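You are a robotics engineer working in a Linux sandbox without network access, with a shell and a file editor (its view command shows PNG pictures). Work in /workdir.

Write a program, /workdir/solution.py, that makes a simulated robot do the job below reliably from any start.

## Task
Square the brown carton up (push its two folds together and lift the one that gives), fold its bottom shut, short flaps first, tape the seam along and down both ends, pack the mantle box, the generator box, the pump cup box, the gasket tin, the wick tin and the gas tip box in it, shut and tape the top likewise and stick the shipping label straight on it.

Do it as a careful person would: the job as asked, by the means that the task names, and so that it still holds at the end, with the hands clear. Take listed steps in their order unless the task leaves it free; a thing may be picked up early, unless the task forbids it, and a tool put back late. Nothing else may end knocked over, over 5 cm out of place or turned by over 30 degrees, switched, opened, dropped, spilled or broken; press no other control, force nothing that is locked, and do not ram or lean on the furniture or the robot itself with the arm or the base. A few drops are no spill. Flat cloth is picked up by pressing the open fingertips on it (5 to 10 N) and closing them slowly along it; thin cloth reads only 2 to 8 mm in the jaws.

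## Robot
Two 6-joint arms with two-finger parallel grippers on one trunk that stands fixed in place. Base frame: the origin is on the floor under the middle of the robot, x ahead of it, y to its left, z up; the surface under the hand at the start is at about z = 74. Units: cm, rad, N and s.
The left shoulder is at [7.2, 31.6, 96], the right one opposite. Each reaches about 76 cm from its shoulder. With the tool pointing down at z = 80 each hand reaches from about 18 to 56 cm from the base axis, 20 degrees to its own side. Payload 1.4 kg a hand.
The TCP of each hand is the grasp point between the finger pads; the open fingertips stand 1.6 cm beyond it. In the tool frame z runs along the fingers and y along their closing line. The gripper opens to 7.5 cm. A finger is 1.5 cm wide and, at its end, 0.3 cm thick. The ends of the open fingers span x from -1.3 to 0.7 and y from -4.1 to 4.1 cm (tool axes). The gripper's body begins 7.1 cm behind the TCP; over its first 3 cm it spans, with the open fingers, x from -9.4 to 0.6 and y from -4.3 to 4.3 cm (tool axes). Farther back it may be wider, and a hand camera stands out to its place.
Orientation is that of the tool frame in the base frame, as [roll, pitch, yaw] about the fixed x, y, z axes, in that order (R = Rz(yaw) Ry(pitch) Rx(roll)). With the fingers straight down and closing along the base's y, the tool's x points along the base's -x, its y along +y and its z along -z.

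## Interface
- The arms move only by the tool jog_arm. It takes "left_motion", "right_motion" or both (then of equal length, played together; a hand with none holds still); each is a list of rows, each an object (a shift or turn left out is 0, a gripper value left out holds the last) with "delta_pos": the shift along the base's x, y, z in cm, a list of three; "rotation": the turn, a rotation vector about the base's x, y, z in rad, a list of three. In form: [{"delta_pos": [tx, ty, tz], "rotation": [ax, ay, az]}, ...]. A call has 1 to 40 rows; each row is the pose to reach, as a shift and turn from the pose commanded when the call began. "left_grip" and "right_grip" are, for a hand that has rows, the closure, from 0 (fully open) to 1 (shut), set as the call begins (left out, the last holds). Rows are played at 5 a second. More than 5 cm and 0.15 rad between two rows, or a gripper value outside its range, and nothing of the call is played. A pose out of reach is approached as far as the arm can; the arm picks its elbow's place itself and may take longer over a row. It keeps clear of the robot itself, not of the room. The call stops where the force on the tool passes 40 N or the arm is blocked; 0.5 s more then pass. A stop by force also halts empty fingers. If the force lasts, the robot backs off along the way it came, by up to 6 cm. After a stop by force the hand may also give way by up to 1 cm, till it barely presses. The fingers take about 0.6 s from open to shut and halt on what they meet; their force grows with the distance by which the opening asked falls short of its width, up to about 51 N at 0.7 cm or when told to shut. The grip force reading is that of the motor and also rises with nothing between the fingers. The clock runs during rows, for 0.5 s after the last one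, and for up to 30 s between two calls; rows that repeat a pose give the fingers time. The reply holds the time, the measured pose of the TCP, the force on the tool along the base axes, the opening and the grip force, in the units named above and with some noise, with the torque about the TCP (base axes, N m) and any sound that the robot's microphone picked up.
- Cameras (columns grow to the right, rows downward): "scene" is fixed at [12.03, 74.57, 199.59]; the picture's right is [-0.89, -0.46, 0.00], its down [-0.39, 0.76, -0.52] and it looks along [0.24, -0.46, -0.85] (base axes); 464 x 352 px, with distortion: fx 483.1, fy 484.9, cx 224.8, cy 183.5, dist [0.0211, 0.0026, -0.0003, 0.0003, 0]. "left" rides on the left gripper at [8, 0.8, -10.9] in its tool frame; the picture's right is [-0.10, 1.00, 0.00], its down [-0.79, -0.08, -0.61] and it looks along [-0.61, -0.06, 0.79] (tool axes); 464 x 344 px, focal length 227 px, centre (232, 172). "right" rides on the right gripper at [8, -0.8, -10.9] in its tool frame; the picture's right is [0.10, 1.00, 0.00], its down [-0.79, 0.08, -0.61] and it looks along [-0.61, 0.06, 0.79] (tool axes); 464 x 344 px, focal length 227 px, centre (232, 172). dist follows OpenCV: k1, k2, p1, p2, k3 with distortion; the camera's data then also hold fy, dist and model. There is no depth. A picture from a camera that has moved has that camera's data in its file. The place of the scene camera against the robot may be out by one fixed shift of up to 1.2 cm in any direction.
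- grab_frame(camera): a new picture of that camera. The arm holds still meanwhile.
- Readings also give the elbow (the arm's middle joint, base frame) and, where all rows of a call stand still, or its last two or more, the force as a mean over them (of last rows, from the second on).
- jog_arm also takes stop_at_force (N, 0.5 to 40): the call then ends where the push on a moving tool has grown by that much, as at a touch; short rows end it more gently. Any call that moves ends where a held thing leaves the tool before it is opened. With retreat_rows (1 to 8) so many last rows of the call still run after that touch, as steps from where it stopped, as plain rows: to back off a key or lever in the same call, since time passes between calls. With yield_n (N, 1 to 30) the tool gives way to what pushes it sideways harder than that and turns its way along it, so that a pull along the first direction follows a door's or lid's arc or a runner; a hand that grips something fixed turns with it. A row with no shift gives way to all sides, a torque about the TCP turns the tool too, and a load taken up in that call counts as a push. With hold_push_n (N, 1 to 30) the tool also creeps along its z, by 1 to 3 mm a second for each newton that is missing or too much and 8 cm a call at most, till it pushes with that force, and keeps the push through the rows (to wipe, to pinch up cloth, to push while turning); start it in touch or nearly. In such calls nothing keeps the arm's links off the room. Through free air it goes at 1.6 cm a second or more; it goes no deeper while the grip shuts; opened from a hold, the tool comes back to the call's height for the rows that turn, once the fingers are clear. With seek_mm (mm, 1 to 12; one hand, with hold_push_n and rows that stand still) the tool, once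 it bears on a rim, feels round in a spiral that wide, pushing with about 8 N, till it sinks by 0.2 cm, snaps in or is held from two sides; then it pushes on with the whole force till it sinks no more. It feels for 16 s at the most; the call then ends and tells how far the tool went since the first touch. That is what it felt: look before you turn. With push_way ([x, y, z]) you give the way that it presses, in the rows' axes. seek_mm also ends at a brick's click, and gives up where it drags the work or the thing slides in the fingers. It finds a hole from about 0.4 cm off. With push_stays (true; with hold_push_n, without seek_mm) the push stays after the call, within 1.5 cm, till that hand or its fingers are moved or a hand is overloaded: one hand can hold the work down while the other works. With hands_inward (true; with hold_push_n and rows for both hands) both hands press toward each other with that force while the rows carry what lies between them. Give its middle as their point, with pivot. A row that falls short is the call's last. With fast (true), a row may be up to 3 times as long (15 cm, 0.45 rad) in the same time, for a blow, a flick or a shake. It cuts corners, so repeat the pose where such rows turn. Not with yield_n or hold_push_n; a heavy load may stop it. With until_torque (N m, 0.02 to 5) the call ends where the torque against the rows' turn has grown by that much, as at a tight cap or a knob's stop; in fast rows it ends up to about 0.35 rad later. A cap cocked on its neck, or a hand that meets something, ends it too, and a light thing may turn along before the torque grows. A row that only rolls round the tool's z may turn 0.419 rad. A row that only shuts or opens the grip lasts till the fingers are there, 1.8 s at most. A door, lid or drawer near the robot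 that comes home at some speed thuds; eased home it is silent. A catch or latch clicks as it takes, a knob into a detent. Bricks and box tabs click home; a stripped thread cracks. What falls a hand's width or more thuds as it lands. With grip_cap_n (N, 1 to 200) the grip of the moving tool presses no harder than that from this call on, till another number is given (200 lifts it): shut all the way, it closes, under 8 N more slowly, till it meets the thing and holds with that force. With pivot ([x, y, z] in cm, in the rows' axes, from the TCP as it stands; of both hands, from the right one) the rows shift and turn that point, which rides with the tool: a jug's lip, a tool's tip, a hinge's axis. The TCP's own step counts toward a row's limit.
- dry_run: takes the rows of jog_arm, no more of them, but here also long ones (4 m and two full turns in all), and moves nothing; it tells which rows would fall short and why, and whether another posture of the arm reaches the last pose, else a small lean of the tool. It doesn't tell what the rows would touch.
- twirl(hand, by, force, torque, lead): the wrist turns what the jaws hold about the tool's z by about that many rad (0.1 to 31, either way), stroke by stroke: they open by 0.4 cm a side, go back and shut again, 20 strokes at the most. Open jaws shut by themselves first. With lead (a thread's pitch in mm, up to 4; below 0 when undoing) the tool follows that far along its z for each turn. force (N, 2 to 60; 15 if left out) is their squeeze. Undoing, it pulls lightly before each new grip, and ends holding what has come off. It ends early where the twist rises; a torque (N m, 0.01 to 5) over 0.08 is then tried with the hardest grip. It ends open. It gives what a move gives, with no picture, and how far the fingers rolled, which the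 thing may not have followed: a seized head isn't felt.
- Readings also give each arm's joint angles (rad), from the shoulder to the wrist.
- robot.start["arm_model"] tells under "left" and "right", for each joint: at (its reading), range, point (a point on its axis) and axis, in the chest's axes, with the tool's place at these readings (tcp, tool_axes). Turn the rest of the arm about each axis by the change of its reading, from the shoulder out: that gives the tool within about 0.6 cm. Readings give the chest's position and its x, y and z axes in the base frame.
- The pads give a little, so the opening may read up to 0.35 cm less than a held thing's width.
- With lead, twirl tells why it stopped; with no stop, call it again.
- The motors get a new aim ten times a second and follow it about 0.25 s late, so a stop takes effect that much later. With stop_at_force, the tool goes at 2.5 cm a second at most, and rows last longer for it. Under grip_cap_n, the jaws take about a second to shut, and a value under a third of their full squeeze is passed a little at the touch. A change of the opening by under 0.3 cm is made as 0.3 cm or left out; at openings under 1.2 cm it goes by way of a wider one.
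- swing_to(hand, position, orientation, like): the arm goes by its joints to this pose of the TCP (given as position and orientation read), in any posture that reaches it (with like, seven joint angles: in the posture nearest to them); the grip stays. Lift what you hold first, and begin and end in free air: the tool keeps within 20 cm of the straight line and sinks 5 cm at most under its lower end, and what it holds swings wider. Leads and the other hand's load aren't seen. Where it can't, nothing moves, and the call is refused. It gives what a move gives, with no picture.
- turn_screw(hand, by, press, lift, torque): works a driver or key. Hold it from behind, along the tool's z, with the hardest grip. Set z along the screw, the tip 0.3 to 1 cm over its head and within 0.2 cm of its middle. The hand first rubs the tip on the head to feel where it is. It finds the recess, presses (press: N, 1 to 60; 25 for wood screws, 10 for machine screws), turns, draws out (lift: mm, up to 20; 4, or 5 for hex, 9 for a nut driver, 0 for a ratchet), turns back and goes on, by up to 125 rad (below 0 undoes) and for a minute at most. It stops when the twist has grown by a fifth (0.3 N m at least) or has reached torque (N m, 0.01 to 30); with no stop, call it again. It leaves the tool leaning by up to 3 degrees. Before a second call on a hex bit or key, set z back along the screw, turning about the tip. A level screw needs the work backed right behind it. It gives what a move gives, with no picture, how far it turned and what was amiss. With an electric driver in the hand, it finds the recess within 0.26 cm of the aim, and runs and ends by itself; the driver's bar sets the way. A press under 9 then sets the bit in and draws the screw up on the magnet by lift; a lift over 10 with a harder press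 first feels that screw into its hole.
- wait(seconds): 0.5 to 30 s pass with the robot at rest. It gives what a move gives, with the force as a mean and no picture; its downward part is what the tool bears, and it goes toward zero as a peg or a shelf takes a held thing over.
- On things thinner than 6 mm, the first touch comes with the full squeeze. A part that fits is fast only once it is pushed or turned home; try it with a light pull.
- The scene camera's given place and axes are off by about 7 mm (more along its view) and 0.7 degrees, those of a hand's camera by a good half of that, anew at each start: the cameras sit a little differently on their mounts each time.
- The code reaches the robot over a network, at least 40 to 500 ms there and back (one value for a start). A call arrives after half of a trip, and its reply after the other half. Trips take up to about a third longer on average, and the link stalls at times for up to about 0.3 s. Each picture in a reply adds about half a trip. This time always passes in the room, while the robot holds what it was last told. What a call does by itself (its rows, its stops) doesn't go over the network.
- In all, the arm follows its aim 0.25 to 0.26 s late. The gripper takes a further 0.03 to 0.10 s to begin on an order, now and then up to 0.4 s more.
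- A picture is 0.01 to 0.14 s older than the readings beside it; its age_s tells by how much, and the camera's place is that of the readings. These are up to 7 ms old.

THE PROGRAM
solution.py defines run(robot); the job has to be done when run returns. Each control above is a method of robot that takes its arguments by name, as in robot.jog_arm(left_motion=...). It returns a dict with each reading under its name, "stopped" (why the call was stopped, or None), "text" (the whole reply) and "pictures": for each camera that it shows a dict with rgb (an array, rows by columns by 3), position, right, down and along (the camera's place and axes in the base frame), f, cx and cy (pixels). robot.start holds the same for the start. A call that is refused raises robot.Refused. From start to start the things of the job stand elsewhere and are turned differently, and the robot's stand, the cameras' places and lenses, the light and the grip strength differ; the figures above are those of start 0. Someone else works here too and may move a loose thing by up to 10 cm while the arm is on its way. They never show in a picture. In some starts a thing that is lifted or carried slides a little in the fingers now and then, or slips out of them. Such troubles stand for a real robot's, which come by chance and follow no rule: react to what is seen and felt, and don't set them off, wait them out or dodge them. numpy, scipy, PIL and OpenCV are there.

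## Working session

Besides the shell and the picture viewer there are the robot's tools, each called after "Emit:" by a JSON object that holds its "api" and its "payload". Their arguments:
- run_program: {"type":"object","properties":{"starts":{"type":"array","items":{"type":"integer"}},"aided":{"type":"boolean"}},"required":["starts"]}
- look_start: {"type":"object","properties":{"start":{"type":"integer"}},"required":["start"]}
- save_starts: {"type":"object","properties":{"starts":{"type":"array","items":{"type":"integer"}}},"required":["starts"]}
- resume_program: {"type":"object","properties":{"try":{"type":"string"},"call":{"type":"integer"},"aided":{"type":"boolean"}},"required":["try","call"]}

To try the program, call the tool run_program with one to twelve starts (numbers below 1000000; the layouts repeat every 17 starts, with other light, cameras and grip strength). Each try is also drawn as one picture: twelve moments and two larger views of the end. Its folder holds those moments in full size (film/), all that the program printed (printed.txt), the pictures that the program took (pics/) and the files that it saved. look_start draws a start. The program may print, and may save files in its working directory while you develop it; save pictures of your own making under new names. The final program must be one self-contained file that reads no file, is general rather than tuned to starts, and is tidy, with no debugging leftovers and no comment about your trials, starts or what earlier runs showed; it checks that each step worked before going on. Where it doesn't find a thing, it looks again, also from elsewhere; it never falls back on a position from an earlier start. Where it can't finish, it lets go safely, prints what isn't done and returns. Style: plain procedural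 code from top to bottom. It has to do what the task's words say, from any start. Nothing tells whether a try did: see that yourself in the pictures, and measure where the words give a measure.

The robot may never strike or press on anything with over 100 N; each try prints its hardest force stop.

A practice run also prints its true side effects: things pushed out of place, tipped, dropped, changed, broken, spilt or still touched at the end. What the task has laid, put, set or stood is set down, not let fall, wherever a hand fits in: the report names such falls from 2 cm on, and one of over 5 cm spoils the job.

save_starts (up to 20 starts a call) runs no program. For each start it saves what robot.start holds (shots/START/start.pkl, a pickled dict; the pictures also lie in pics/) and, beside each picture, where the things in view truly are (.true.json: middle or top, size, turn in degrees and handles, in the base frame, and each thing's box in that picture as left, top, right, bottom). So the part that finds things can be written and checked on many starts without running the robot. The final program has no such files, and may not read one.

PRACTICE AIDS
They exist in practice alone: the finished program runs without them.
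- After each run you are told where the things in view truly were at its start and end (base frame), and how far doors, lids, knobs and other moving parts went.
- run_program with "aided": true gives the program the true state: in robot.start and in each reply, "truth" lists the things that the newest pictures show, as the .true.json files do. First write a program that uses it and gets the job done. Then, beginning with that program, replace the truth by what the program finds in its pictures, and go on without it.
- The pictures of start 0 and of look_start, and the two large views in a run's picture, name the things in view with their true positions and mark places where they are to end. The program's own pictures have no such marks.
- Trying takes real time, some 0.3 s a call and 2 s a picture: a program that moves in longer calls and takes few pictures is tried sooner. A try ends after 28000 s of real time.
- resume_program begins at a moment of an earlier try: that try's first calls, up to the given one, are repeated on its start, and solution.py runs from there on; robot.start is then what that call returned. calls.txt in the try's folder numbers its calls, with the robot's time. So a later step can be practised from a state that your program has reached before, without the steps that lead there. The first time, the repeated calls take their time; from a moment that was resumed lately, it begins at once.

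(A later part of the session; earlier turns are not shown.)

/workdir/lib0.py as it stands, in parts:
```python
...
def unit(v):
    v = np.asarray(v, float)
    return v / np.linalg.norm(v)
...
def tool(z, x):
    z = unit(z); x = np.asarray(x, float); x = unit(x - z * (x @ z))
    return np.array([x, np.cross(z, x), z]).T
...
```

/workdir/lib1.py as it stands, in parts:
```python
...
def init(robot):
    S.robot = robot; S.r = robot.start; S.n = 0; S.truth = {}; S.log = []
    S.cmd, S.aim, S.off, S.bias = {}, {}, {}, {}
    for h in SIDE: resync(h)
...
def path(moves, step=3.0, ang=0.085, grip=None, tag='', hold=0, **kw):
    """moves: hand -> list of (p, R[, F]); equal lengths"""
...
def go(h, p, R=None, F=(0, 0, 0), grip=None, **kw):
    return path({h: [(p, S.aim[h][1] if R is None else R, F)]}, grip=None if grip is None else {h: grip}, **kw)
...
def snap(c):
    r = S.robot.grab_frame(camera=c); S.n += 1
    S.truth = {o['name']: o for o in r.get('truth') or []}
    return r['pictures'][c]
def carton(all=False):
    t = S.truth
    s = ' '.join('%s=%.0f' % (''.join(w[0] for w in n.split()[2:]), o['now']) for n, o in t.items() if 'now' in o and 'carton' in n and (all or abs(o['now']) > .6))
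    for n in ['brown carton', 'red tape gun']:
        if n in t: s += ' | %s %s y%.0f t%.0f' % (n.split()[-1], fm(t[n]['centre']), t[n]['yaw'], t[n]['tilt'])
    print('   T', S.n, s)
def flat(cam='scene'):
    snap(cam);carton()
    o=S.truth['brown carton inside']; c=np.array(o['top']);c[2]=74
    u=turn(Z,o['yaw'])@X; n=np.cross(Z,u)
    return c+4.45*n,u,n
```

Emit:
{"api": "resume_program", "payload": {"try": "runs/014_start1", "call": 1, "aided": true}}

```text
start 1: the program ran to its end; ended at 36 s after 22 calls; force stops 0; side effects: or carton front bottom is still touched; picture: runs/017_start1/film.png
truly, at the start (base frame, cm): brown carton middle [51.4, 10.1, 74.2], turned -88.0 degrees; mantle box middle [43.4, 39.2, 76.7], turned 67.0 degrees; brown carton inside top [46.9, 9.9, 81.8], turned -88.0 degrees; generator box middle [63.7, 32.1, 76.4], turned 68.0 degrees; pump cup box middle [47.1, 49.1, 76.6], turned 72.0 degrees; gasket tin middle [53.0, 35.1, 76.4], turned 67.0 degrees; wick tin middle [56.9, 45.4, 76.8], turned 72.0 degrees; gas tip box middle [67.6, 42.4, 76.5], turned 72.0 degrees; shipping label middle [54.4, -39.9, 82.7], turned -89.0 degrees; brown carton back bottom flap middle [43.0, -5.2, 75.1], turned to 0.0 degrees (shut 90.0, open 0.0); brown carton front bottom flap middle [42.5, 9.8, 74.2], turned to 0.0 degrees (shut 90.0, open 0.0); brown carton left bottom flap middle [42.8, 13.3, 74.8], turned to 0.0 degrees (shut 90.0, open 0.0); brown carton back wall middle [51.9, -4.9, 75.1], turned to 178.0 degrees (shut 90.0, open 0.0); brown carton left wall middle [51.3, 13.6, 74.8], turned to 2.0 degrees (shut 90.0, open 0.0); brown carton back top flap middle [60.7, -4.7, 75.1], turned to 0.0 degrees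 (shut 90.0, open 0.0); red tape gun middle [53.5, -24.4, 78.1], turned 1.0 degrees
truly, at the end (base frame, cm): brown carton middle [51.6, 10.1, 74.2], turned -88.0 degrees; mantle box middle [43.4, 39.2, 76.7], turned 67.0 degrees; brown carton inside top [47.2, 10.0, 81.8], turned -88.0 degrees; generator box middle [63.7, 32.1, 76.4], turned 68.0 degrees; pump cup box middle [47.1, 49.1, 76.6], turned 72.0 degrees; gasket tin middle [53.0, 35.1, 76.4], turned 67.0 degrees; wick tin middle [56.9, 45.4, 76.8], turned 72.0 degrees; gas tip box middle [67.6, 42.4, 76.5], turned 72.0 degrees; shipping label middle [54.4, -39.9, 82.7], turned -89.0 degrees; brown carton front bottom flap middle [42.7, 9.8, 74.2], turned to -0.1 degrees (shut 90.0, open 0.0); brown carton left bottom flap middle [43.0, 13.3, 74.8], turned to 0.2 degrees (shut 90.0, open 0.0); brown carton right bottom flap middle [43.8, -8.7, 74.4], turned to 0.0 degrees (shut 90.0, open 0.0); brown carton back bottom flap middle [43.3, -5.2, 75.1], turned to -0.9 degrees (shut 90.0, open 0.0); brown carton left wall middle [51.5, 13.6, 74.8], turned to 2.0 degrees (shut 90.0, open 0.0); brown carton back wall middle [52.1, -4.8, 75.1], turned to 178.0 degrees (shut 90.0, open 0.0); brown carton right wall middle [52.3, -8.4, 74.4], turned to 2.0 degrees (shut 90.0, open 0.0)
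truly, parts that move: brown carton back bottom flap turns from 90 (shut) to 0 (open) degrees: 0 at the start, -3.5 to 0.5 on the way, -0.9 at the end; brown carton front bottom flap turns from 90 (shut) to 0 (open) degrees: 0 at the start, -2.2 to 0 on the way, -0.1 at the end; brown carton left bottom flap turns from 90 (shut) to 0 (open) degrees: 0 at the start, 0 to 0.2 on the way, 0.2 at the end; brown carton back wall turns from 90 (shut) to 0 (open) degrees: 178 at the start, 170.9 to 178 on the way, 178 at the end; brown carton left wall turns from 90 (shut) to 0 (open) degrees: 2 at the start, 2 to 9.1 on the way, 2 at the end; brown carton back top flap turns from 90 (shut) to 0 (open) degrees: 0 at the start, 0 to 0 on the way, 0 at the end; brown carton left top flap turns from 90 (shut) to 0 (open) degrees: 0 at the start, 0 to 0 on the way, 0 at the end; brown carton front top flap turns from 90 (shut) to 0 (open) degrees: 0 at the start, 0 to 0 on the way, 0 at the end
   T 1 bw=178 | carton [51.4 10.1 74.2] y-88 t0 | gun [53.5 -24.4 78.1] y1 t0
3  l p[36.3 9.6 76.0] e[-0.2 0.1 -0.0] a[0 0 0] F[-1 -0 3] w0.00  
4  l p[39.2 9.6 76.1] e[-0.1 -0.0 0.0] a[0 0 0] F[-5 2 1] w0.00  
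5  l p[38.9 9.6 75.8] e[-0.6 -0.0 -0.1] a[0 1 -0] F[-4 2 20] w0.00  
   T 7 lw=2 bw=178 | carton [51.5 10.0 74.2] y-88 t0
9  r p[36.4 -12.8 75.4] e[-0.3 -0.4 0.1] a[-1 1 0] F[-4 -1 9] w0.00  
10  r p[39.0 -12.5 75.4] e[0.2 -0.1 0.2] a[-0 -0 0] F[-6 -2 4] w0.00  
11  r p[39.0 -12.4 76.6] e[-0.0 -0.1 -0.1] a[-0 0 0] F[-4 0 -5] w0.00  
   T 12 bbf=-2 lw=5 rw=5 bw=175 | carton [51.6 10.1 74.2] y-88 t0
13  r p[39.1 -12.3 77.6] e[0.1 -0.1 -0.1] a[-0 1 0] F[-2 -2 -4] w0.00  
   T 14 fbf=-1 bbf=-3 lw=8 rw=8 bw=172 | carton [51.6 10.1 74.2] y-88 t0
15  r p[39.0 -12.2 78.3] e[-0.0 -0.2 -0.3] a[-0 1 0] F[-1 -1 -4] w0.00  
   T 16 fbf=-2 bbf=-4 lw=9 rw=9 bw=171 | carton [51.6 10.1 74.3] y-88 t1
17  r p[40.1 -11.1 81.1] e[1.0 0.5 0.9] a[2 -2 -0] F[2 -0 -4] w0.00  
   T 18 bbf=-1 lw=2 rw=2 bw=178 | carton [51.6 10.1 74.2] y-88 t0
19  r p[40.0 -10.4 83.0] e[1.0 0.4 0.9] a[2 -2 0] F[-0 -4 -3] w0.00  
   T 20 bbf=-1 lw=2 rw=2 bw=178 | carton [51.6 10.1 74.2] y-88 t0
21  r p[34.0 -10.9 82.1] e[-0.0 -0.0 -0.0] a[0 0 1] F[3 2 -3] w0.00  
   T 22 bbf=-1 lw=2 bw=178 rw=2 | carton [51.6 10.1 74.2] y-88 t0
```

```bash
cd /workdir; ls; echo ------; cat lib0.py; echo ------; cat lib1.py; echo -----; cat e2.py; cat mk.sh
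```

```text
__pycache__
an1.py
an2.py
e1.py
e2.py
e3.py
kin.py
lib0.py
lib1.py
mk.sh
mont.py
pics
runs
shots
solution.py
start0
v
------
import math, pickle
import cv2
import numpy as np
from scipy.spatial.transform import Rotation as Rot
np.set_printoptions(precision=2, suppress=True, linewidth=160)
SIDE = {'left': 1.0, 'right': -1.0}
X, Y, Z = np.eye(3)
TABLE = 74.0
def vec(*a): return np.array(a, float)
def unit(v):
    v = np.asarray(v, float)
    return v / np.linalg.norm(v)
def turn(axis, deg): return Rot.from_rotvec(unit(axis) * math.radians(deg)).as_matrix()
def tool(z, x):
    z = unit(z); x = np.asarray(x, float); x = unit(x - z * (x @ z))
    return np.array([x, np.cross(z, x), z]).T
R0 = np.array([[0, 0, 1.], [0, 1, 0], [-1, 0, 0]])
LO = np.array([-2.58, -1.536, 0.035, -1.536, 0.035, -2.06]); HI = np.array([3.02, 2.06, 3.054, 1.536, 3.107, 2.06])
L1, L2, B2 = 26.4, math.hypot(24.5, 6), math.atan2(6, 24.5)
def wrap(a): return (a + math.pi) % (2 * math.pi) - math.pi
def ik(h, p, R):
    """joint angles (six), margin to the nearest limit in rad, and points of the arm"""
    s = SIDE[h]
    w = p - 16.63 * R[:, 2] - 4.4 * R[:, 0]
    d = w - vec(6, 30 * s, 95.98)
    a1 = math.atan2(d[1], d[0])
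    c1, s1 = math.cos(a1), math.sin(a1)
    M = np.array([[c1, s1, 0], [-s1, c1, 0], [0, 0, 1]]) @ R @ R0.T
    a5 = math.asin(max(-1, min(1, M[1, 0])))
    pit = math.atan2(-M[2, 0], M[0, 0])
    a6 = math.atan2(-M[1, 2], M[1, 1])
    r = math.hypot(d[0], d[1]) - 2 - 7.4 * math.cos(pit); z = d[2] + 7.4 * math.sin(pit)
    D = math.hypot(r, z)
    c = (D * D - L1 * L1 - L2 * L2) / (2 * L1 * L2)
    e = math.acos(max(-1, min(1, c)))
    a2 = math.atan2(r, z) - math.atan2(L2 * math.sin(e), L1 + L2 * math.cos(e))
    a3 = e - (math.pi / 2 - B2)
    a4 = wrap(pit - a2 - a3)
    q = np.array([-s * a1, a2, a3 + math.pi / 2, a4, math.pi / 2 + s * a5, -s * a6])
    m = min((q - LO).min(), (HI - q).min(), (L1 + L2 - D) / 10)
    u = vec(c1, s1, 0); sh = vec(6, 30 * s, 95.98) + 2 * u
    return q, m, np.array([sh, sh + L1 * (u * math.sin(a2) + Z * math.cos(a2)), sh + r * u + z * Z, w])
def Rof(o): return Rot.from_euler('xyz', o).as_matrix()
def rv(A, B): return Rot.from_matrix(B @ A.T).as_rotvec()
def fk(h, q):
    """TCP, tool axes, and each joint's point and axis"""
    s = SIDE[h]
    steps = [(vec(6, 30 * s, 95.98), -s * Z, q[0]), (2 * X, Y, q[1]), (L1 * Z, Y, q[2] - math.pi / 2), (vec(24.5, 0, 6), Y, q[3]),
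             (7.4 * X, s * Z, q[4] - math.pi / 2), (0 * X, -s * X, q[5])]
    p, R, pts, axs = np.zeros(3), np.eye(3), [], []
    for off, ax, a in steps:
        p = p + R @ off; pts.append(p); axs.append(R @ ax)
        R = R @ Rot.from_rotvec(ax * a).as_matrix()
    return p + R @ vec(16.63, 0, -4.4), R @ R0, np.array(pts), np.array(axs)
def jac(h, q):
    p, R, pts, axs = fk(h, q)
    return np.vstack([np.cross(axs, p - pts).T / 100, axs.T])
KP = np.array([80, 80, 80, 10, 10, 10.])
def loaded(h, p, R, F, T=(0, 0, 0)):
    q = ik(h, np.asarray(p, float), R)[0]
    return fk(h, q + jac(h, q).T @ np.r_[F, T] / KP)[:2]
def outward(h, p): return unit((np.asarray(p, float) - vec(6, 30 * SIDE[h], 0)) * [1, 1, 0])
def lean(h, p, R, want=0.12):
    """R, leant away from the shoulder by as little as reaching p takes"""
    ax = np.cross(outward(h, p), Z)
    for a in range(0, 62, 2):
        A = turn(ax, a) @ R
        if ik(h, np.asarray(p, float), A)[1] > want: break
    return A
def project(cam, P):
    d = np.asarray(P, float) - cam['position']
    z = d @ cam['along']; x = d @ cam['right'] / z; y = d @ cam['down'] / z
    if 'dist' in cam:
        k1, k2, p1, p2, k3 = cam['dist']; r2 = x * x + y * y; k = 1 + r2 * (k1 + r2 * (k2 + r2 * k3))
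        x, y = x * k + 2 * p1 * x * y + p2 * (r2 + 2 * x * x), y * k + p1 * (r2 + 2 * y * y) + 2 * p2 * x * y
    return np.stack([cam['cx'] + cam['f'] * x, cam['cy'] + cam.get('fy', cam['f']) * y], -1)
------
BAND = np.array([4.5, 13, 9, 5, 5, 7]) * 1e-3
class S: pass
def init(robot):
    S.robot = robot; S.r = robot.start; S.n = 0; S.truth = {}; S.log = []
    S.cmd, S.aim, S.off, S.bias = {}, {}, {}, {}
    for h in SIDE: resync(h)
def resync(h):
    S.cmd[h] = pose(h); S.aim[h] = pose(h) + (np.zeros(3),); S.off[h] = np.zeros(6); S.bias[h] = np.zeros(6)
def pose(h): return np.array(S.r[h + '_position'], float), Rof(S.r[h + '_orientation'])
def force(h): return np.array(S.r[h + '_contact_force'], float)
def fm(v, d=1): return '[' + ' '.join('%.*f' % (d, x) for x in v) + ']'
def extra(r):
    return ' | '.join(l[:170] for l in r['text'].split('\n') if not l.startswith(('clock', 'left_', 'right_', 'chest', 'stopped')) and 'joints allow' not in l and 'stops so far' not in l)
def report(tag, hs):
    S.log.append(({k: v for k, v in S.r.items() if k not in ('pictures', 'arm_model')}, dict(S.cmd), dict(S.aim)))
    pickle.dump(S.log, open('log.pkl', 'wb'))
    if tag in ('#', 'fix') and not S.r['stopped'] and not extra(S.r): return
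    for h in hs:
        p, R = pose(h)
        print('%d %s %s p%s e%s a%s F%s w%.2f' % (S.n, tag, h[0], fm(p), fm(p - S.aim[h][0]), fm(np.degrees(rv(S.aim[h][1], R)), 0), fm(force(h), 0), S.r[h + '_gripper_width']), *([(S.r['stopped'] or '')[:110], extra(S.r)] if h == hs[-1] else []))
def path(moves, step=3.0, ang=0.085, grip=None, tag='', hold=0, **kw):
    """moves: hand -> list of (p, R[, F]); equal lengths"""
    hs = list(moves); aims = {h: [] for h in hs}; cur = {h: S.aim[h] for h in hs}
    for k in range(len(moves[hs[0]])):
        nxt = {h: (np.asarray(moves[h][k][0], float), moves[h][k][1], np.asarray(moves[h][k][2], float) if len(moves[h][k]) > 2 else np.zeros(3)) for h in hs}
        n = max(max(np.linalg.norm(nxt[h][0] - cur[h][0]) / step, np.linalg.norm(rv(cur[h][1], nxt[h][1])) / ang, np.linalg.norm(nxt[h][2] - cur[h][2]) / 2.5) for h in hs)
        n = max(1, math.ceil(n))
        for h in hs:
            (p0, A, F0), (p1, B, F1) = cur[h], nxt[h]; w = rv(A, B)
            aims[h] += [(p0 + (p1 - p0) * i / n, Rot.from_rotvec(w * i / n).as_matrix() @ A, F0 + (F1 - F0) * i / n) for i in range(1, n + 1)]
        cur = nxt
    for h in hs: aims[h] += [aims[h][-1]] * hold
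    for i in range(0, len(aims[hs[0]]), 40):
        a = dict(kw)
        for h in hs:
            p0, A = S.cmd[h]; q0 = ik(h, *S.aim[h][:2])[0]; rows = []
            for p, R, F in aims[h][i:i + 40]:
                q, m, _ = ik(h, p, R)
                if m < 0: print('  IK!', h, tag, fm(p), fm(q, 2))
                S.off[h] = np.clip(S.off[h] + 4 * (q - q0), -BAND, BAND); q0 = q
                c = fk(h, np.clip(q + S.off[h] + S.bias[h] + jac(h, q)[:3].T @ F / KP, LO + .005, HI - .005))[:2]
                rows.append({'delta_pos': [float(v) for v in c[0] - p0], 'rotation': [float(v) for v in rv(A, c[1])]})
                S.cmd[h] = c; S.aim[h] = (p, R, F)
            a[h + '_motion'] = rows
            if grip and h in grip: a[h + '_grip'] = grip[h]
        S.r = S.robot.jog_arm(**a); S.n += 1
        report(tag, hs)
        if S.r['stopped'] or 'out of reach' in S.r['text']:
            for h in hs: resync(h)
            return False
    return True
def go(h, p, R=None, F=(0, 0, 0), grip=None, **kw):
    return path({h: [(p, S.aim[h][1] if R is None else R, F)]}, grip=None if grip is None else {h: grip}, **kw)
def grip(h, g, hold=3, **kw): return go(h, *S.aim[h], grip=g, hold=hold, tag='grip', **kw)
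def trim(h, tol=0.12, n=2):
    for i in range(n):
        p, R = pose(h)
        if np.linalg.norm(p - S.aim[h][0]) < tol: break
        e = ik(h, *S.aim[h][:2])[0] - ik(h, p, R)[0]
        q = ik(h, *S.cmd[h])[0] - ik(h, p, R)[0]
        new = np.where(np.abs(e) > .002, np.sign(e) * BAND, S.off[h])
        S.bias[h] += np.where(new * S.off[h] > 0, e, 0); S.off[h] = new
        go(h, *S.aim[h], tag='fix')
def swing(h, p, R):
    q, m, _ = ik(h, np.asarray(p, float), R)
    if m < 0: print('  IK! swing', q)
    S.r = S.robot.swing_to(hand=h, position=[float(v) for v in p], orientation=[float(v) for v in Rot.from_matrix(R).as_euler('xyz')], like=[float(v) for v in np.insert(q, 2, 0)]); S.n += 1
    resync(h); S.cmd[h] = (np.asarray(p, float), R); S.aim[h] = S.cmd[h] + (np.zeros(3),); report('swing', [h])
def snap(c):
    r = S.robot.grab_frame(camera=c); S.n += 1
    S.truth = {o['name']: o for o in r.get('truth') or []}
    return r['pictures'][c]
def carton(all=False):
    t = S.truth
    s = ' '.join('%s=%.0f' % (''.join(w[0] for w in n.split()[2:]), o['now']) for n, o in t.items() if 'now' in o and 'carton' in n and (all or abs(o['now']) > .6))
    for n in ['brown carton', 'red tape gun']:
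        if n in t: s += ' | %s %s y%.0f t%.0f' % (n.split()[-1], fm(t[n]['centre']), t[n]['yaw'], t[n]['tilt'])
    print('   T', S.n, s)
def flat(cam='scene'):
    snap(cam);carton()
    o=S.truth['brown carton inside']; c=np.array(o['top']);c[2]=74
    u=turn(Z,o['yaw'])@X; n=np.cross(Z,u)
    return c+4.45*n,u,n
-----
def run(robot):
    init(robot)
    c,u,n=flat()
    L=tool(-Z+.2*n,-u)
    def al(nn,z): return c+0*u+nn*n+Z*z-1.5*L[:,2]
    path({'left':[(al(-14.5,8),L),(al(-14.5,2.5),L)]},tag='#',grip={'left':1})
    go('left',al(-14.5,.6),step=.3)
    go('left',al(-11.8,.6),step=.4)
    go('left',al(-11.6,.35),F=-18*Z,step=.4)
    snap('left')
    c,u,n=flat()
    m=c+22*u
    R=tool(-Z+.85*n,u)
    def at(nn,z): return m+nn*n+Z*z-1.5*R[:,2]
    path({'right':[(at(-14.5,8),R),(at(-14.5,2.5),R)]},tag='#')
    go('right',at(-14.5,.1),step=.4)
    go('right',at(-12.5,0),R,3*n,step=.4)
    for z in [1.5,2.5,3.5,5,7]:
        go('right',at(-12.2,z)-u*z*z/30,R,3*n,step=.5)
        snap('right');carton()
    go('right',S.aim['right'][0]-5*n,step=1)
    snap('right');carton()
#!/bin/sh
cat lib0.py lib1.py "$@" > solution.py; python3 -m py_compile solution.py
```

View /workdir/start0/pics/000_scene.png

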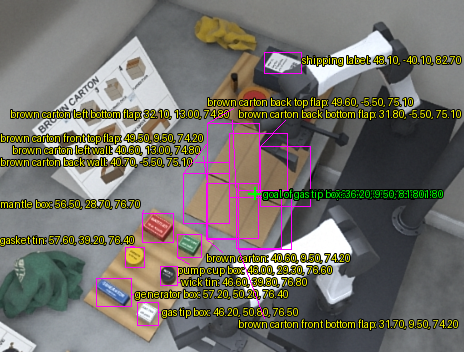

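```bash
cd /workdir; cat e1.py | head -40; cat runs/014_start1/calls.txt | head -8 | cut -c1-200; cat runs/017_start1/printed.txt | cut -c1-220; python3 - <<'E'
import json
for s in [3]:
    t=json.load(open(f'shots/{s}/pics/000_scene.true.json'))
    for o in (t if isinstance(t,list) else t.get('things',t)):
        print({k:v for k,v in o.items() if k!='box'})
E
```

```text
def run(robot):
    init(robot)
    D=tool(-Z,-X)
    go('right',[40,-5,96],turn(Y,-30)@D)
    go('right',[62,-3,96],turn(Y,-50)@D); snap('right')
    go('right',[66,-12,100],turn(Y,-55)@D); snap('right')
    go('right',[68,2,102],turn(Y,-55)@D); snap('right')
    go('right',[72,-8,109],turn(Y,-60)@D); snap('right')
    go('right',[55,-10,96],turn(Y,-30)@D)
    go('right',[66,-25,87],turn(Y,-10)@D); snap('right')
    go('right',[58,-25,87],turn(Y,-5)@D); snap('right')
    go('right',[48,-25,87],D); snap('right')
    go('right',[50,-12,90],turn(Z,-45)@D)
    go('right',[56,-25,88],turn(Z,-90)@D); snap('right')
    go('right',[50,-25,88],turn(Z,-90)@D); snap('right')
    go('right',[45,-40,90],D); snap('right')
    go('right',[52,-42,90],turn(Z,60)@D); snap('right')
    go('right',[56,-30,88],turn(Z,90)@D); snap('right')
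1 2.0 s jog_arm
2 2.3 s grab_frame
3 7.3 s jog_arm
4 11.2 s jog_arm
5 15.6 s jog_arm
6 17.7 s jog_arm
7 20.7 s jog_arm
8 20.9 s grab_frame
   T 1 bw=178 | carton [51.4 10.1 74.2] y-88 t0 | gun [53.5 -24.4 78.1] y1 t0
3  l p[36.3 9.6 76.0] e[-0.2 0.1 -0.0] a[0 0 0] F[-1 -0 3] w0.00  
4  l p[39.2 9.6 76.1] e[-0.1 -0.0 0.0] a[0 0 0] F[-5 2 1] w0.00  
5  l p[38.9 9.6 75.8] e[-0.6 -0.0 -0.1] a[0 1 -0] F[-4 2 20] w0.00  
   T 7 lw=2 bw=178 | carton [51.5 10.0 74.2] y-88 t0
9  r p[36.4 -12.8 75.4] e[-0.3 -0.4 0.1] a[-1 1 0] F[-4 -1 9] w0.00  
10  r p[39.0 -12.5 75.4] e[0.2 -0.1 0.2] a[-0 -0 0] F[-6 -2 4] w0.00  
11  r p[39.0 -12.4 76.6] e[-0.0 -0.1 -0.1] a[-0 0 0] F[-4 0 -5] w0.00  
   T 12 bbf=-2 lw=5 rw=5 bw=175 | carton [51.6 10.1 74.2] y-88 t0
13  r p[39.1 -12.3 77.6] e[0.1 -0.1 -0.1] a[-0 1 0] F[-2 -2 -4] w0.00  
   T 14 fbf=-1 bbf=-3 lw=8 rw=8 bw=172 | carton [51.6 10.1 74.2] y-88 t0
15  r p[39.0 -12.2 78.3] e[-0.0 -0.2 -0.3] a[-0 1 0] F[-1 -1 -4] w0.00  
   T 16 fbf=-2 bbf=-4 lw=9 rw=9 bw=171 | carton [51.6 10.1 74.3] y-88 t1
17  r p[40.1 -11.1 81.1] e[1.0 0.5 0.9] a[2 -2 -0] F[2 -0 -4] w0.00  
   T 18 bbf=-1 lw=2 rw=2 bw=178 | carton [51.6 10.1 74.2] y-88 t0
19  r p[40.0 -10.4 83.0] e[1.0 0.4 0.9] a[2 -2 0] F[-0 -4 -3] w0.00  
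   T 20 bbf=-1 lw=2 rw=2 bw=178 | carton [51.6 10.1 74.2] y-88 t0
21  r p[34.0 -10.9 82.1] e[-0.0 -0.0 -0.0] a[0 0 1] F[3 2 -3] w0.00  
   T 22 bbf=-1 lw=2 bw=178 rw=2 | carton [51.6 10.1 74.2] y-88 t0
{'name': 'mantle box', 'centre': [52.8, 36.8, 76.7], 'size': [7.0, 5.0, 3.0], 'yaw': -110.0, 'tilt': 0, 'foot_top_z': [75.2, 78.2]}
{'name': 'brown carton inside', 'top': [35.7, 4.9, 81.8], 'size': [20.8, 13.8], 'yaw': -106.0}
{'name': 'generator box', 'centre': [32.2, 42.9, 76.4], 'size': [9.0, 2.6, 2.4], 'yaw': -110.0, 'tilt': 0, 'foot_top_z': [75.2, 77.6]}
{'name': 'pump cup box', 'centre': [49.6, 26.8, 76.6], 'size': [5.0, 4.0, 2.8], 'yaw': -106.0, 'tilt': 0, 'foot_top_z': [75.2, 78.0]}
{'name': 'gasket tin', 'centre': [43.0, 40.5, 76.4], 'size': [5.0, 5.0, 2.4], 'yaw': -110.0, 'tilt': 0, 'foot_top_z': [75.2, 77.6]}
{'name': 'wick tin', 'centre': [39.6, 30.0, 76.8], 'size': [4.2, 4.2, 3.2], 'yaw': -106.0, 'tilt': 0, 'foot_top_z': [75.2, 78.4]}
{'name': 'gas tip box', 'centre': [28.8, 32.5, 76.5], 'size': [4.2, 3.6, 2.6], 'yaw': -105.0, 'tilt': 0, 'foot_top_z': [75.2, 77.8]}
{'name': 'shipping label', 'centre': [39.0, -53.0, 82.7], 'size': [7.6, 11.4, 0.0], 'yaw': -90.0, 'tilt': 0, 'foot_top_z': [82.6, 82.8]}
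{'name': 'brown carton back bottom flap', 'centre': [27.4, -8.3, 75.1], 'handles': [[23.6, -11.0, 75.1]], 'moves': 'turns', 'axis': [-0.27, -0.96, 0.0], 'pivot': [31.1, -9.3, 75.1], 'now': 0.0, 'shut_open': [90.0, 0.0]}
{'name': 'brown carton front bottom flap', 'centre': [31.4, 6.1, 74.2], 'handles': [[29.5, 10.4, 74.2]], 'moves': 'turns', 'axis': [0.27, 0.96, 0.0], 'pivot': [35.1, 5.1, 74.2], 'now': 0.0, 'shut_open': [90.0, 0.0]}
{'name': 'brown carton back wall', 'centre': [36.0, -10.7, 75.1], 'moves': 'turns', 'axis': [-0.96, 0.27, 0.0], 'pivot': [33.0, -21.3, 74.9], 'now': 178.0, 'shut_open': [90.0, 0.0]}
{'name': 'brown carton left bottom flap', 'centre': [32.8, 9.4, 74.8], 'handles': [[29.3, 7.9, 74.9]], 'moves': 'turns', 'axis': [-0.27, -0.96, 0.03], 'pivot': [36.4, 8.4, 74.8], 'now': 0.0, 'shut_open': [90.0, 0.0]}
{'name': 'brown carton left wall', 'centre': [40.9, 7.1, 74.8], 'moves': 'turns', 'axis': [-0.96, 0.27, 0.0], 'pivot': [38.9, -0.1, 74.9], 'now': 2.0, 'shut_open': [90.0, 0.0]}
{'name': 'brown carton back top flap', 'centre': [44.5, -13.1, 75.1], 'handles': [[47.4, -13.9, 75.1]], 'moves': 'turns', 'axis': [0.27, 0.96, 0.0], 'pivot': [40.9, -12.1, 75.1], 'now': 0.0, 'shut_open': [90.0, 0.0]}
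{'name': 'order board', 'centre': [40.8, 35.4, 74.6], 'size': [21.0, 32.0, 1.2], 'yaw': -108.0, 'tilt': 0, 'foot_top_z': [74.0, 75.2]}
{'name': 'brown carton front top flap', 'centre': [48.6, 1.4, 74.2], 'handles': [[51.4, 0.6, 74.2]], 'moves': 'turns', 'axis': [-0.27, -0.96, 0.0], 'pivot': [44.9, 2.4, 74.2], 'now': 0.0, 'shut_open': [90.0, 0.0]}
```

```bash
cd /workdir; cat > e4.py <<'E'
def run(robot):
    init(robot)
    c,u,n=flat()
    L=tool(-Z+.25*n,-u)
    def al(nn,z): return c+1*u+nn*n+Z*z-1.5*L[:,2]
    R=tool(-Z-.3*u,-n)
    def at(uu,z): return c+uu*u-3*n+Z*z-1.5*R[:,2]
    path({'left':[(al(-14.5,12),L),(al(-14.5,2.5),L)],'right':[(at(28,14),R),(at(28,2.5),R)]},tag='#',grip={'left':1,'right':1})
    path({'left':[(al(-14.5,.6),L)],'right':[(at(28,.15),R)]},step=.3,tag='#')
    go('left',al(-11.8,.6),step=.4,tag='#')
    go('left',al(-11.6,.35),F=-20*Z,step=.4)
    c,u,n=flat()
    def arc(a):
        t=math.radians(a);uu=11+15*math.cos(t)+.35*math.sin(t);z=.35+15*math.sin(t)-.35*math.cos(t)
        d=unit(-(uu+11)*u-z*Z-(7*n))
        return at(uu+.2,z-.4),R,5*d
    go('right',*arc(2),step=.4)
    prev=2
    for a in [10,20,40,65,90]:
        path({'right':[arc(b) for b in np.linspace(prev,a,4)[1:]]},step=.6);prev=a
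        snap('scene');carton()
E
./mk.sh e4.py
```

```text
(no output)
```

Emit:
{"api": "run_program", "payload": {"starts": [3], "aided": true}}

```text
start 3: the program ran to its end; ended at 33 s after 17 calls; force stops 0; side effects: none; picture: runs/018_start3/film.png
truly, at the start (base frame, cm): mantle box middle [52.8, 36.8, 76.7], turned -110.0 degrees; brown carton inside top [35.7, 4.9, 81.8], turned -106.0 degrees; generator box middle [32.2, 42.9, 76.4], turned -110.0 degrees; pump cup box middle [49.6, 26.8, 76.6], turned -106.0 degrees; gasket tin middle [43.0, 40.5, 76.4], turned -110.0 degrees; wick tin middle [39.6, 30.0, 76.8], turned -106.0 degrees; gas tip box middle [28.8, 32.5, 76.5], turned -105.0 degrees; shipping label middle [39.0, -53.0, 82.7], turned -90.0 degrees; brown carton back bottom flap middle [27.4, -8.3, 75.1], turned to 0.0 degrees (shut 90.0, open 0.0); brown carton front bottom flap middle [31.4, 6.1, 74.2], turned to 0.0 degrees (shut 90.0, open 0.0); brown carton back wall middle [36.0, -10.7, 75.1], turned to 178.0 degrees (shut 90.0, open 0.0); brown carton left bottom flap middle [32.8, 9.4, 74.8], turned to 0.0 degrees (shut 90.0, open 0.0); brown carton left wall middle [40.9, 7.1, 74.8], turned to 2.0 degrees (shut 90.0, open 0.0); brown carton back top flap middle [44.5, -13.1, 75.1], turned to 0.0 degrees (shut 90.0, open 0.0); order board middle [40.8, 35.4, 74.6], turned -108.0 degrees; brown carton front top flap middle [48.6, 1.4, 74.2], turned to 0.0 degrees (shut 90.0, open 0.0)
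truly, at the end (base frame, cm): mantle box middle [52.8, 36.8, 76.7], turned -110.0 degrees; brown carton inside top [36.7, 5.9, 81.9], turned -107.0 degrees; generator box middle [32.2, 42.9, 76.4], turned -110.0 degrees; pump cup box middle [49.6, 26.8, 76.6], turned -106.0 degrees; gasket tin middle [43.0, 40.5, 76.4], turned -110.0 degrees; wick tin middle [39.6, 30.0, 76.8], turned -106.0 degrees; gas tip box middle [28.8, 32.5, 76.5], turned -105.0 degrees; shipping label middle [39.0, -53.0, 82.7], turned -90.0 degrees; brown carton front bottom flap middle [32.5, 7.2, 74.2], turned to -0.0 degrees (shut 90.0, open 0.0); brown carton left bottom flap middle [33.9, 10.5, 74.8], turned to 0.0 degrees (shut 90.0, open 0.0); brown carton back bottom flap middle [28.0, -7.1, 75.1], turned to 0.0 degrees (shut 90.0, open 0.0); brown carton left wall middle [42.1, 7.9, 74.8], turned to 2.0 degrees (shut 90.0, open 0.0); brown carton back wall middle [36.5, -9.7, 75.1], turned to 178.0 degrees (shut 90.0, open 0.0); brown carton back top flap middle [45.0, -12.4, 75.1], turned to 0.0 degrees (shut 90.0, open 0.0); brown carton front top flap middle [49.5, 1.9, 74.2], turned to 0.0 degrees (shut 90.0, open 0.0); brown carton left top flap middle [50.2, 5.4, 74.8], turned to 0.0 degrees (shut 90.0, open 0.0)
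truly, parts that move: brown carton back bottom flap turns from 90 (shut) to 0 (open) degrees: 0 at the start, 0 to 0 on the way, 0 at the end; brown carton front bottom flap turns from 90 (shut) to 0 (open) degrees: 0 at the start, 0 to 0 on the way, -0 at the end; brown carton back wall turns from 90 (shut) to 0 (open) degrees: 178 at the start, 178 to 178 on the way, 178 at the end; brown carton left bottom flap turns from 90 (shut) to 0 (open) degrees: 0 at the start, 0 to 0 on the way, 0 at the end; brown carton left wall turns from 90 (shut) to 0 (open) degrees: 2 at the start, 2 to 2 on the way, 2 at the end; brown carton back top flap turns from 90 (shut) to 0 (open) degrees: 0 at the start, 0 to 0 on the way, 0 at the end; brown carton front top flap turns from 90 (shut) to 0 (open) degrees: 0 at the start, 0 to 0 on the way, 0 at the end; brown carton left top flap turns from 90 (shut) to 0 (open) degrees: 0 at the start, 0 to 0 on the way, 0 at the end
   T 1 bw=178 lw=2
2 # l p[25.3 6.9 83.2] e[-0.1 0.1 5.2] a[0 0 -0] F[0 -1 2] w0.00
2 # r p[29.1 -22.9 83.6] e[-0.1 -0.0 5.6] a[-0 0 0] F[0 -0 2] w0.00  left hand out of reach, approached as far as the arm can: row 24 (row 24: the arm would meet the robot's body; short by 0.6 cm and 0.0 rad)
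5  l p[27.5 6.5 75.4] e[-0.7 0.5 -0.4] a[2 1 -0] F[-3 1 23] w0.00  
   T 6 lw=2 bw=178 | gun [38.4 -37.5 78.1] y0 t0
7  r p[30.2 -19.9 75.6] e[0.1 1.3 0.0] a[4 0 0] F[-4 -2 0] w0.00  
8  r p[30.6 -19.6 77.8] e[0.4 1.4 0.2] a[4 -0 0] F[0 -2 -3] w0.00  
   T 9 bw=178 lw=2 | gun [38.4 -37.5 78.1] y0 t0
10  r p[30.6 -19.0 80.4] e[0.2 1.4 0.2] a[4 -0 1] F[-1 -2 -2] w0.00  
   T 11 bw=178 lw=2 | gun [38.4 -37.5 78.1] y0 t0
12  r p[31.1 -16.6 84.9] e[0.1 1.5 0.1] a[5 -0 1] F[1 -0 -2] w0.00  
   T 13 bw=178 lw=2
14  r p[32.5 -11.7 88.7] e[0.0 1.5 -0.1] a[4 0 1] F[-3 -2 1] w0.00  
   T 15 bw=178 lw=2
16  r p[33.9 -5.8 90.0] e[-0.3 1.3 -0.4] a[3 1 1] F[-6 -4 -2] w0.00  
   T 17 lw=2 bw=178
```

```bash
cd /workdir; python3 - <<'E'
import pickle,numpy as np
np.set_printoptions(precision=2,suppress=True)
L=pickle.load(open('runs/018_start3/log.pkl','rb'))
for r,c,a in L[:4]:
    print(r['left_position'],a['left'][0],r['left_contact_force'])
E
ls runs/018_start3 runs/018_start3/pics; cat runs/011_start3/printed.txt | cut -c1-200 | head -40
```

```text
[25.31, 6.89, 83.17] [25.41  6.81 77.96] [0.3, -0.7, 1.9]
[25.2, 7.21, 75.57] [25.41  6.81 76.06] [0.6, 0.9, 2.6]
[27.67, 6.42, 75.64] [28.01  6.06 76.06] [-3.1, 1.8, 0.6]
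[27.51, 6.51, 75.4] [28.2   6.01 75.81] [-3.4, 1.1, 22.7]
runs/018_start3:
calls.txt
film
film.png
log.pkl
pics
printed.txt
solution.py

runs/018_start3/pics:
000_left.json
000_left.png
000_right.json
000_right.png
000_scene.json
000_scene.png
001_scene.json
001_scene.png
008_scene.json
008_scene.png
011_scene.json
011_scene.png
013_scene.json
013_scene.png
015_scene.json
015_scene.png
017_scene.json
017_scene.png
019_scene.json
019_scene.png
   T 1 bbf=0 fbf=0 bw=178 lbf=0 lw=2 btf=0 ftf=0
   T 7 lbf=0 fbf=0 lw=2 bbf=0 bw=178 | gun [38.4, -37.5, 78.1] yaw 0.0 tilt 0
left z0 75.59 now 75.64
12 # r p[34.7 -18.9 75.4] e[0.6 0.2 1.0] a[0 -1 1] F[2 -0 0] w0.00 stopped in row 5 (right hand): the force on the tool passed its limit at 40 N (the readings are from after the stop); the commanded p
right z0 75.36 now 75.98
15  l p[44.4 18.6 75.6] e[0.6 0.6 -0.3] a[2 -1 0] F[2 2 -0] w0.00  
15  r p[34.8 -17.8 76.3] e[-0.4 -1.0 -0.1] a[-2 0 -0] F[-2 -2 1] w0.00  
16  l p[44.0 17.1 75.9] e[0.6 0.4 -0.3] a[2 -2 -0] F[3 0 1] w0.00  
16  r p[35.6 -16.4 76.9] e[-0.3 -0.7 -0.1] a[-2 0 -0] F[2 1 -1] w0.00  
17  l p[42.9 14.5 76.8] e[0.7 0.3 -0.2] a[1 -1 0] F[3 0 -1] w0.00  
17  r p[36.6 -14.3 77.8] e[-0.6 -0.8 -0.5] a[-2 1 -0] F[-4 -1 0] w0.00  
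   T 18 bw=178 lw=2 btf=0 bbf=0 ltf=0 lbf=0 ftf=0 fbf=0
19  l p[40.2 9.5 78.8] e[0.7 0.2 -0.3] a[1 -1 0] F[-2 -0 1] w0.00  
19  r p[38.5 -10.0 80.8] e[-0.5 -0.8 -1.0] a[-2 1 -1] F[-1 0 -1] w0.00  
   T 20 lw=2 bw=178 lbf=0 btf=0 ltf=0 fbf=0 bbf=0 ftf=0
21  l p[40.2 9.4 78.8] e[0.7 0.2 -0.2] a[1 -2 0] F[1 0 -0] w0.00  
21  r p[38.5 -10.0 82.2] e[-0.4 -0.7 -1.1] a[-2 1 -1] F[2 0 -4] w0.00  
   T 22 lw=2 bw=178 lbf=0 btf=0 ltf=0 fbf=0 ftf=0 bbf=0
23  l p[40.2 9.4 78.8] e[0.6 0.2 -0.2] a[1 -1 0] F[1 0 -0] w0.00  
23  r p[38.3 -9.9 83.6] e[-0.4 -0.6 -1.1] a[-1 1 -0] F[0 0 -2] w0.00  
   T 24 lw=2 lbf=0 bw=178 ltf=0 fbf=0 btf=0 ftf=0 bbf=0
```

```bash
cd /workdir; cat > lay.py <<'E'
import json,glob,numpy as np,cv2,math
def load(s):
    d={}
    for f in glob.glob(f'shots/{s}/pics/*.true.json'):
        t=json.load(open(f))
        for o in (t if isinstance(t,list) else t.get('things',t)): d[o['name']]=o
    return d
if __name__=='__main__':
  tiles=[]
  for s in range(17):
    d=load(s); im=np.full((215,390,3),255,np.uint8); k=2.7
    P=lambda p:(int(195-p[1]*k),int(215-(p[0]-5)*k))
    def rect(c,sz,yaw,col):
        a=math.radians(yaw);u=np.array([math.cos(a),math.sin(a)]);n=np.array([-u[1],u[0]])
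        cv2.polylines(im,[np.array([P(np.array(c[:2])+i*u*sz[0]/2+j*n*sz[1]/2) for i,j in [(-1,-1),(1,-1),(1,1),(-1,1)]])],True,col,1)
    for x in range(10,90,10): cv2.line(im,P((x,-72)),P((x,72)),(230,230,230))
    for y in range(-70,80,10): cv2.line(im,P((5,y)),P((85,y)),(230,230,230) if y else (180,180,180))
    for n,o in d.items():
        if 'size' in o and 'centre' in o and 'carton' not in n: rect(o['centre'],o['size'],o['yaw'],(0,0,200) if 'gun' in n else (120,60,0))
    o=d.get('brown carton inside')
    if o:
        a=math.radians(o['yaw']);u=np.array([math.cos(a),math.sin(a)]);n=np.array([-u[1],u[0]]);c=np.array(o['top'][:2])+4.45*n
        rect(c+7.5*u,(37,25),o['yaw'],(0,140,200))
    if 'shipping label' in d:
        l=np.array(d['shipping label']['centre'][:2]); rect(l+[.6,8.4],(30,35),-90,(0,150,0))
        if 'red tape gun' not in d: rect(l+[-.5,15.5],(30.7,12.5),0,(150,150,255))
    for y in (30,-30): cv2.circle(im,P((6,y)),int(44*k),(200,200,200))
    cv2.putText(im,str(s),(3,15),0,.6,(0,0,0),2); tiles.append(im)
    print(s,sorted(set(n for n in d if 'carton' not in n))) if s==0 else 0
  tiles.append(tiles[0]*0)
  cv2.imwrite('v/lay.png',np.vstack([np.hstack(tiles[i:i+3]) for i in range(0,18,3)]))
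E
python3 lay.py
```

```text
0 ['gas tip box', 'gasket tin', 'generator box', 'mantle box', 'pump cup box', 'shipping label', 'wick tin']
```

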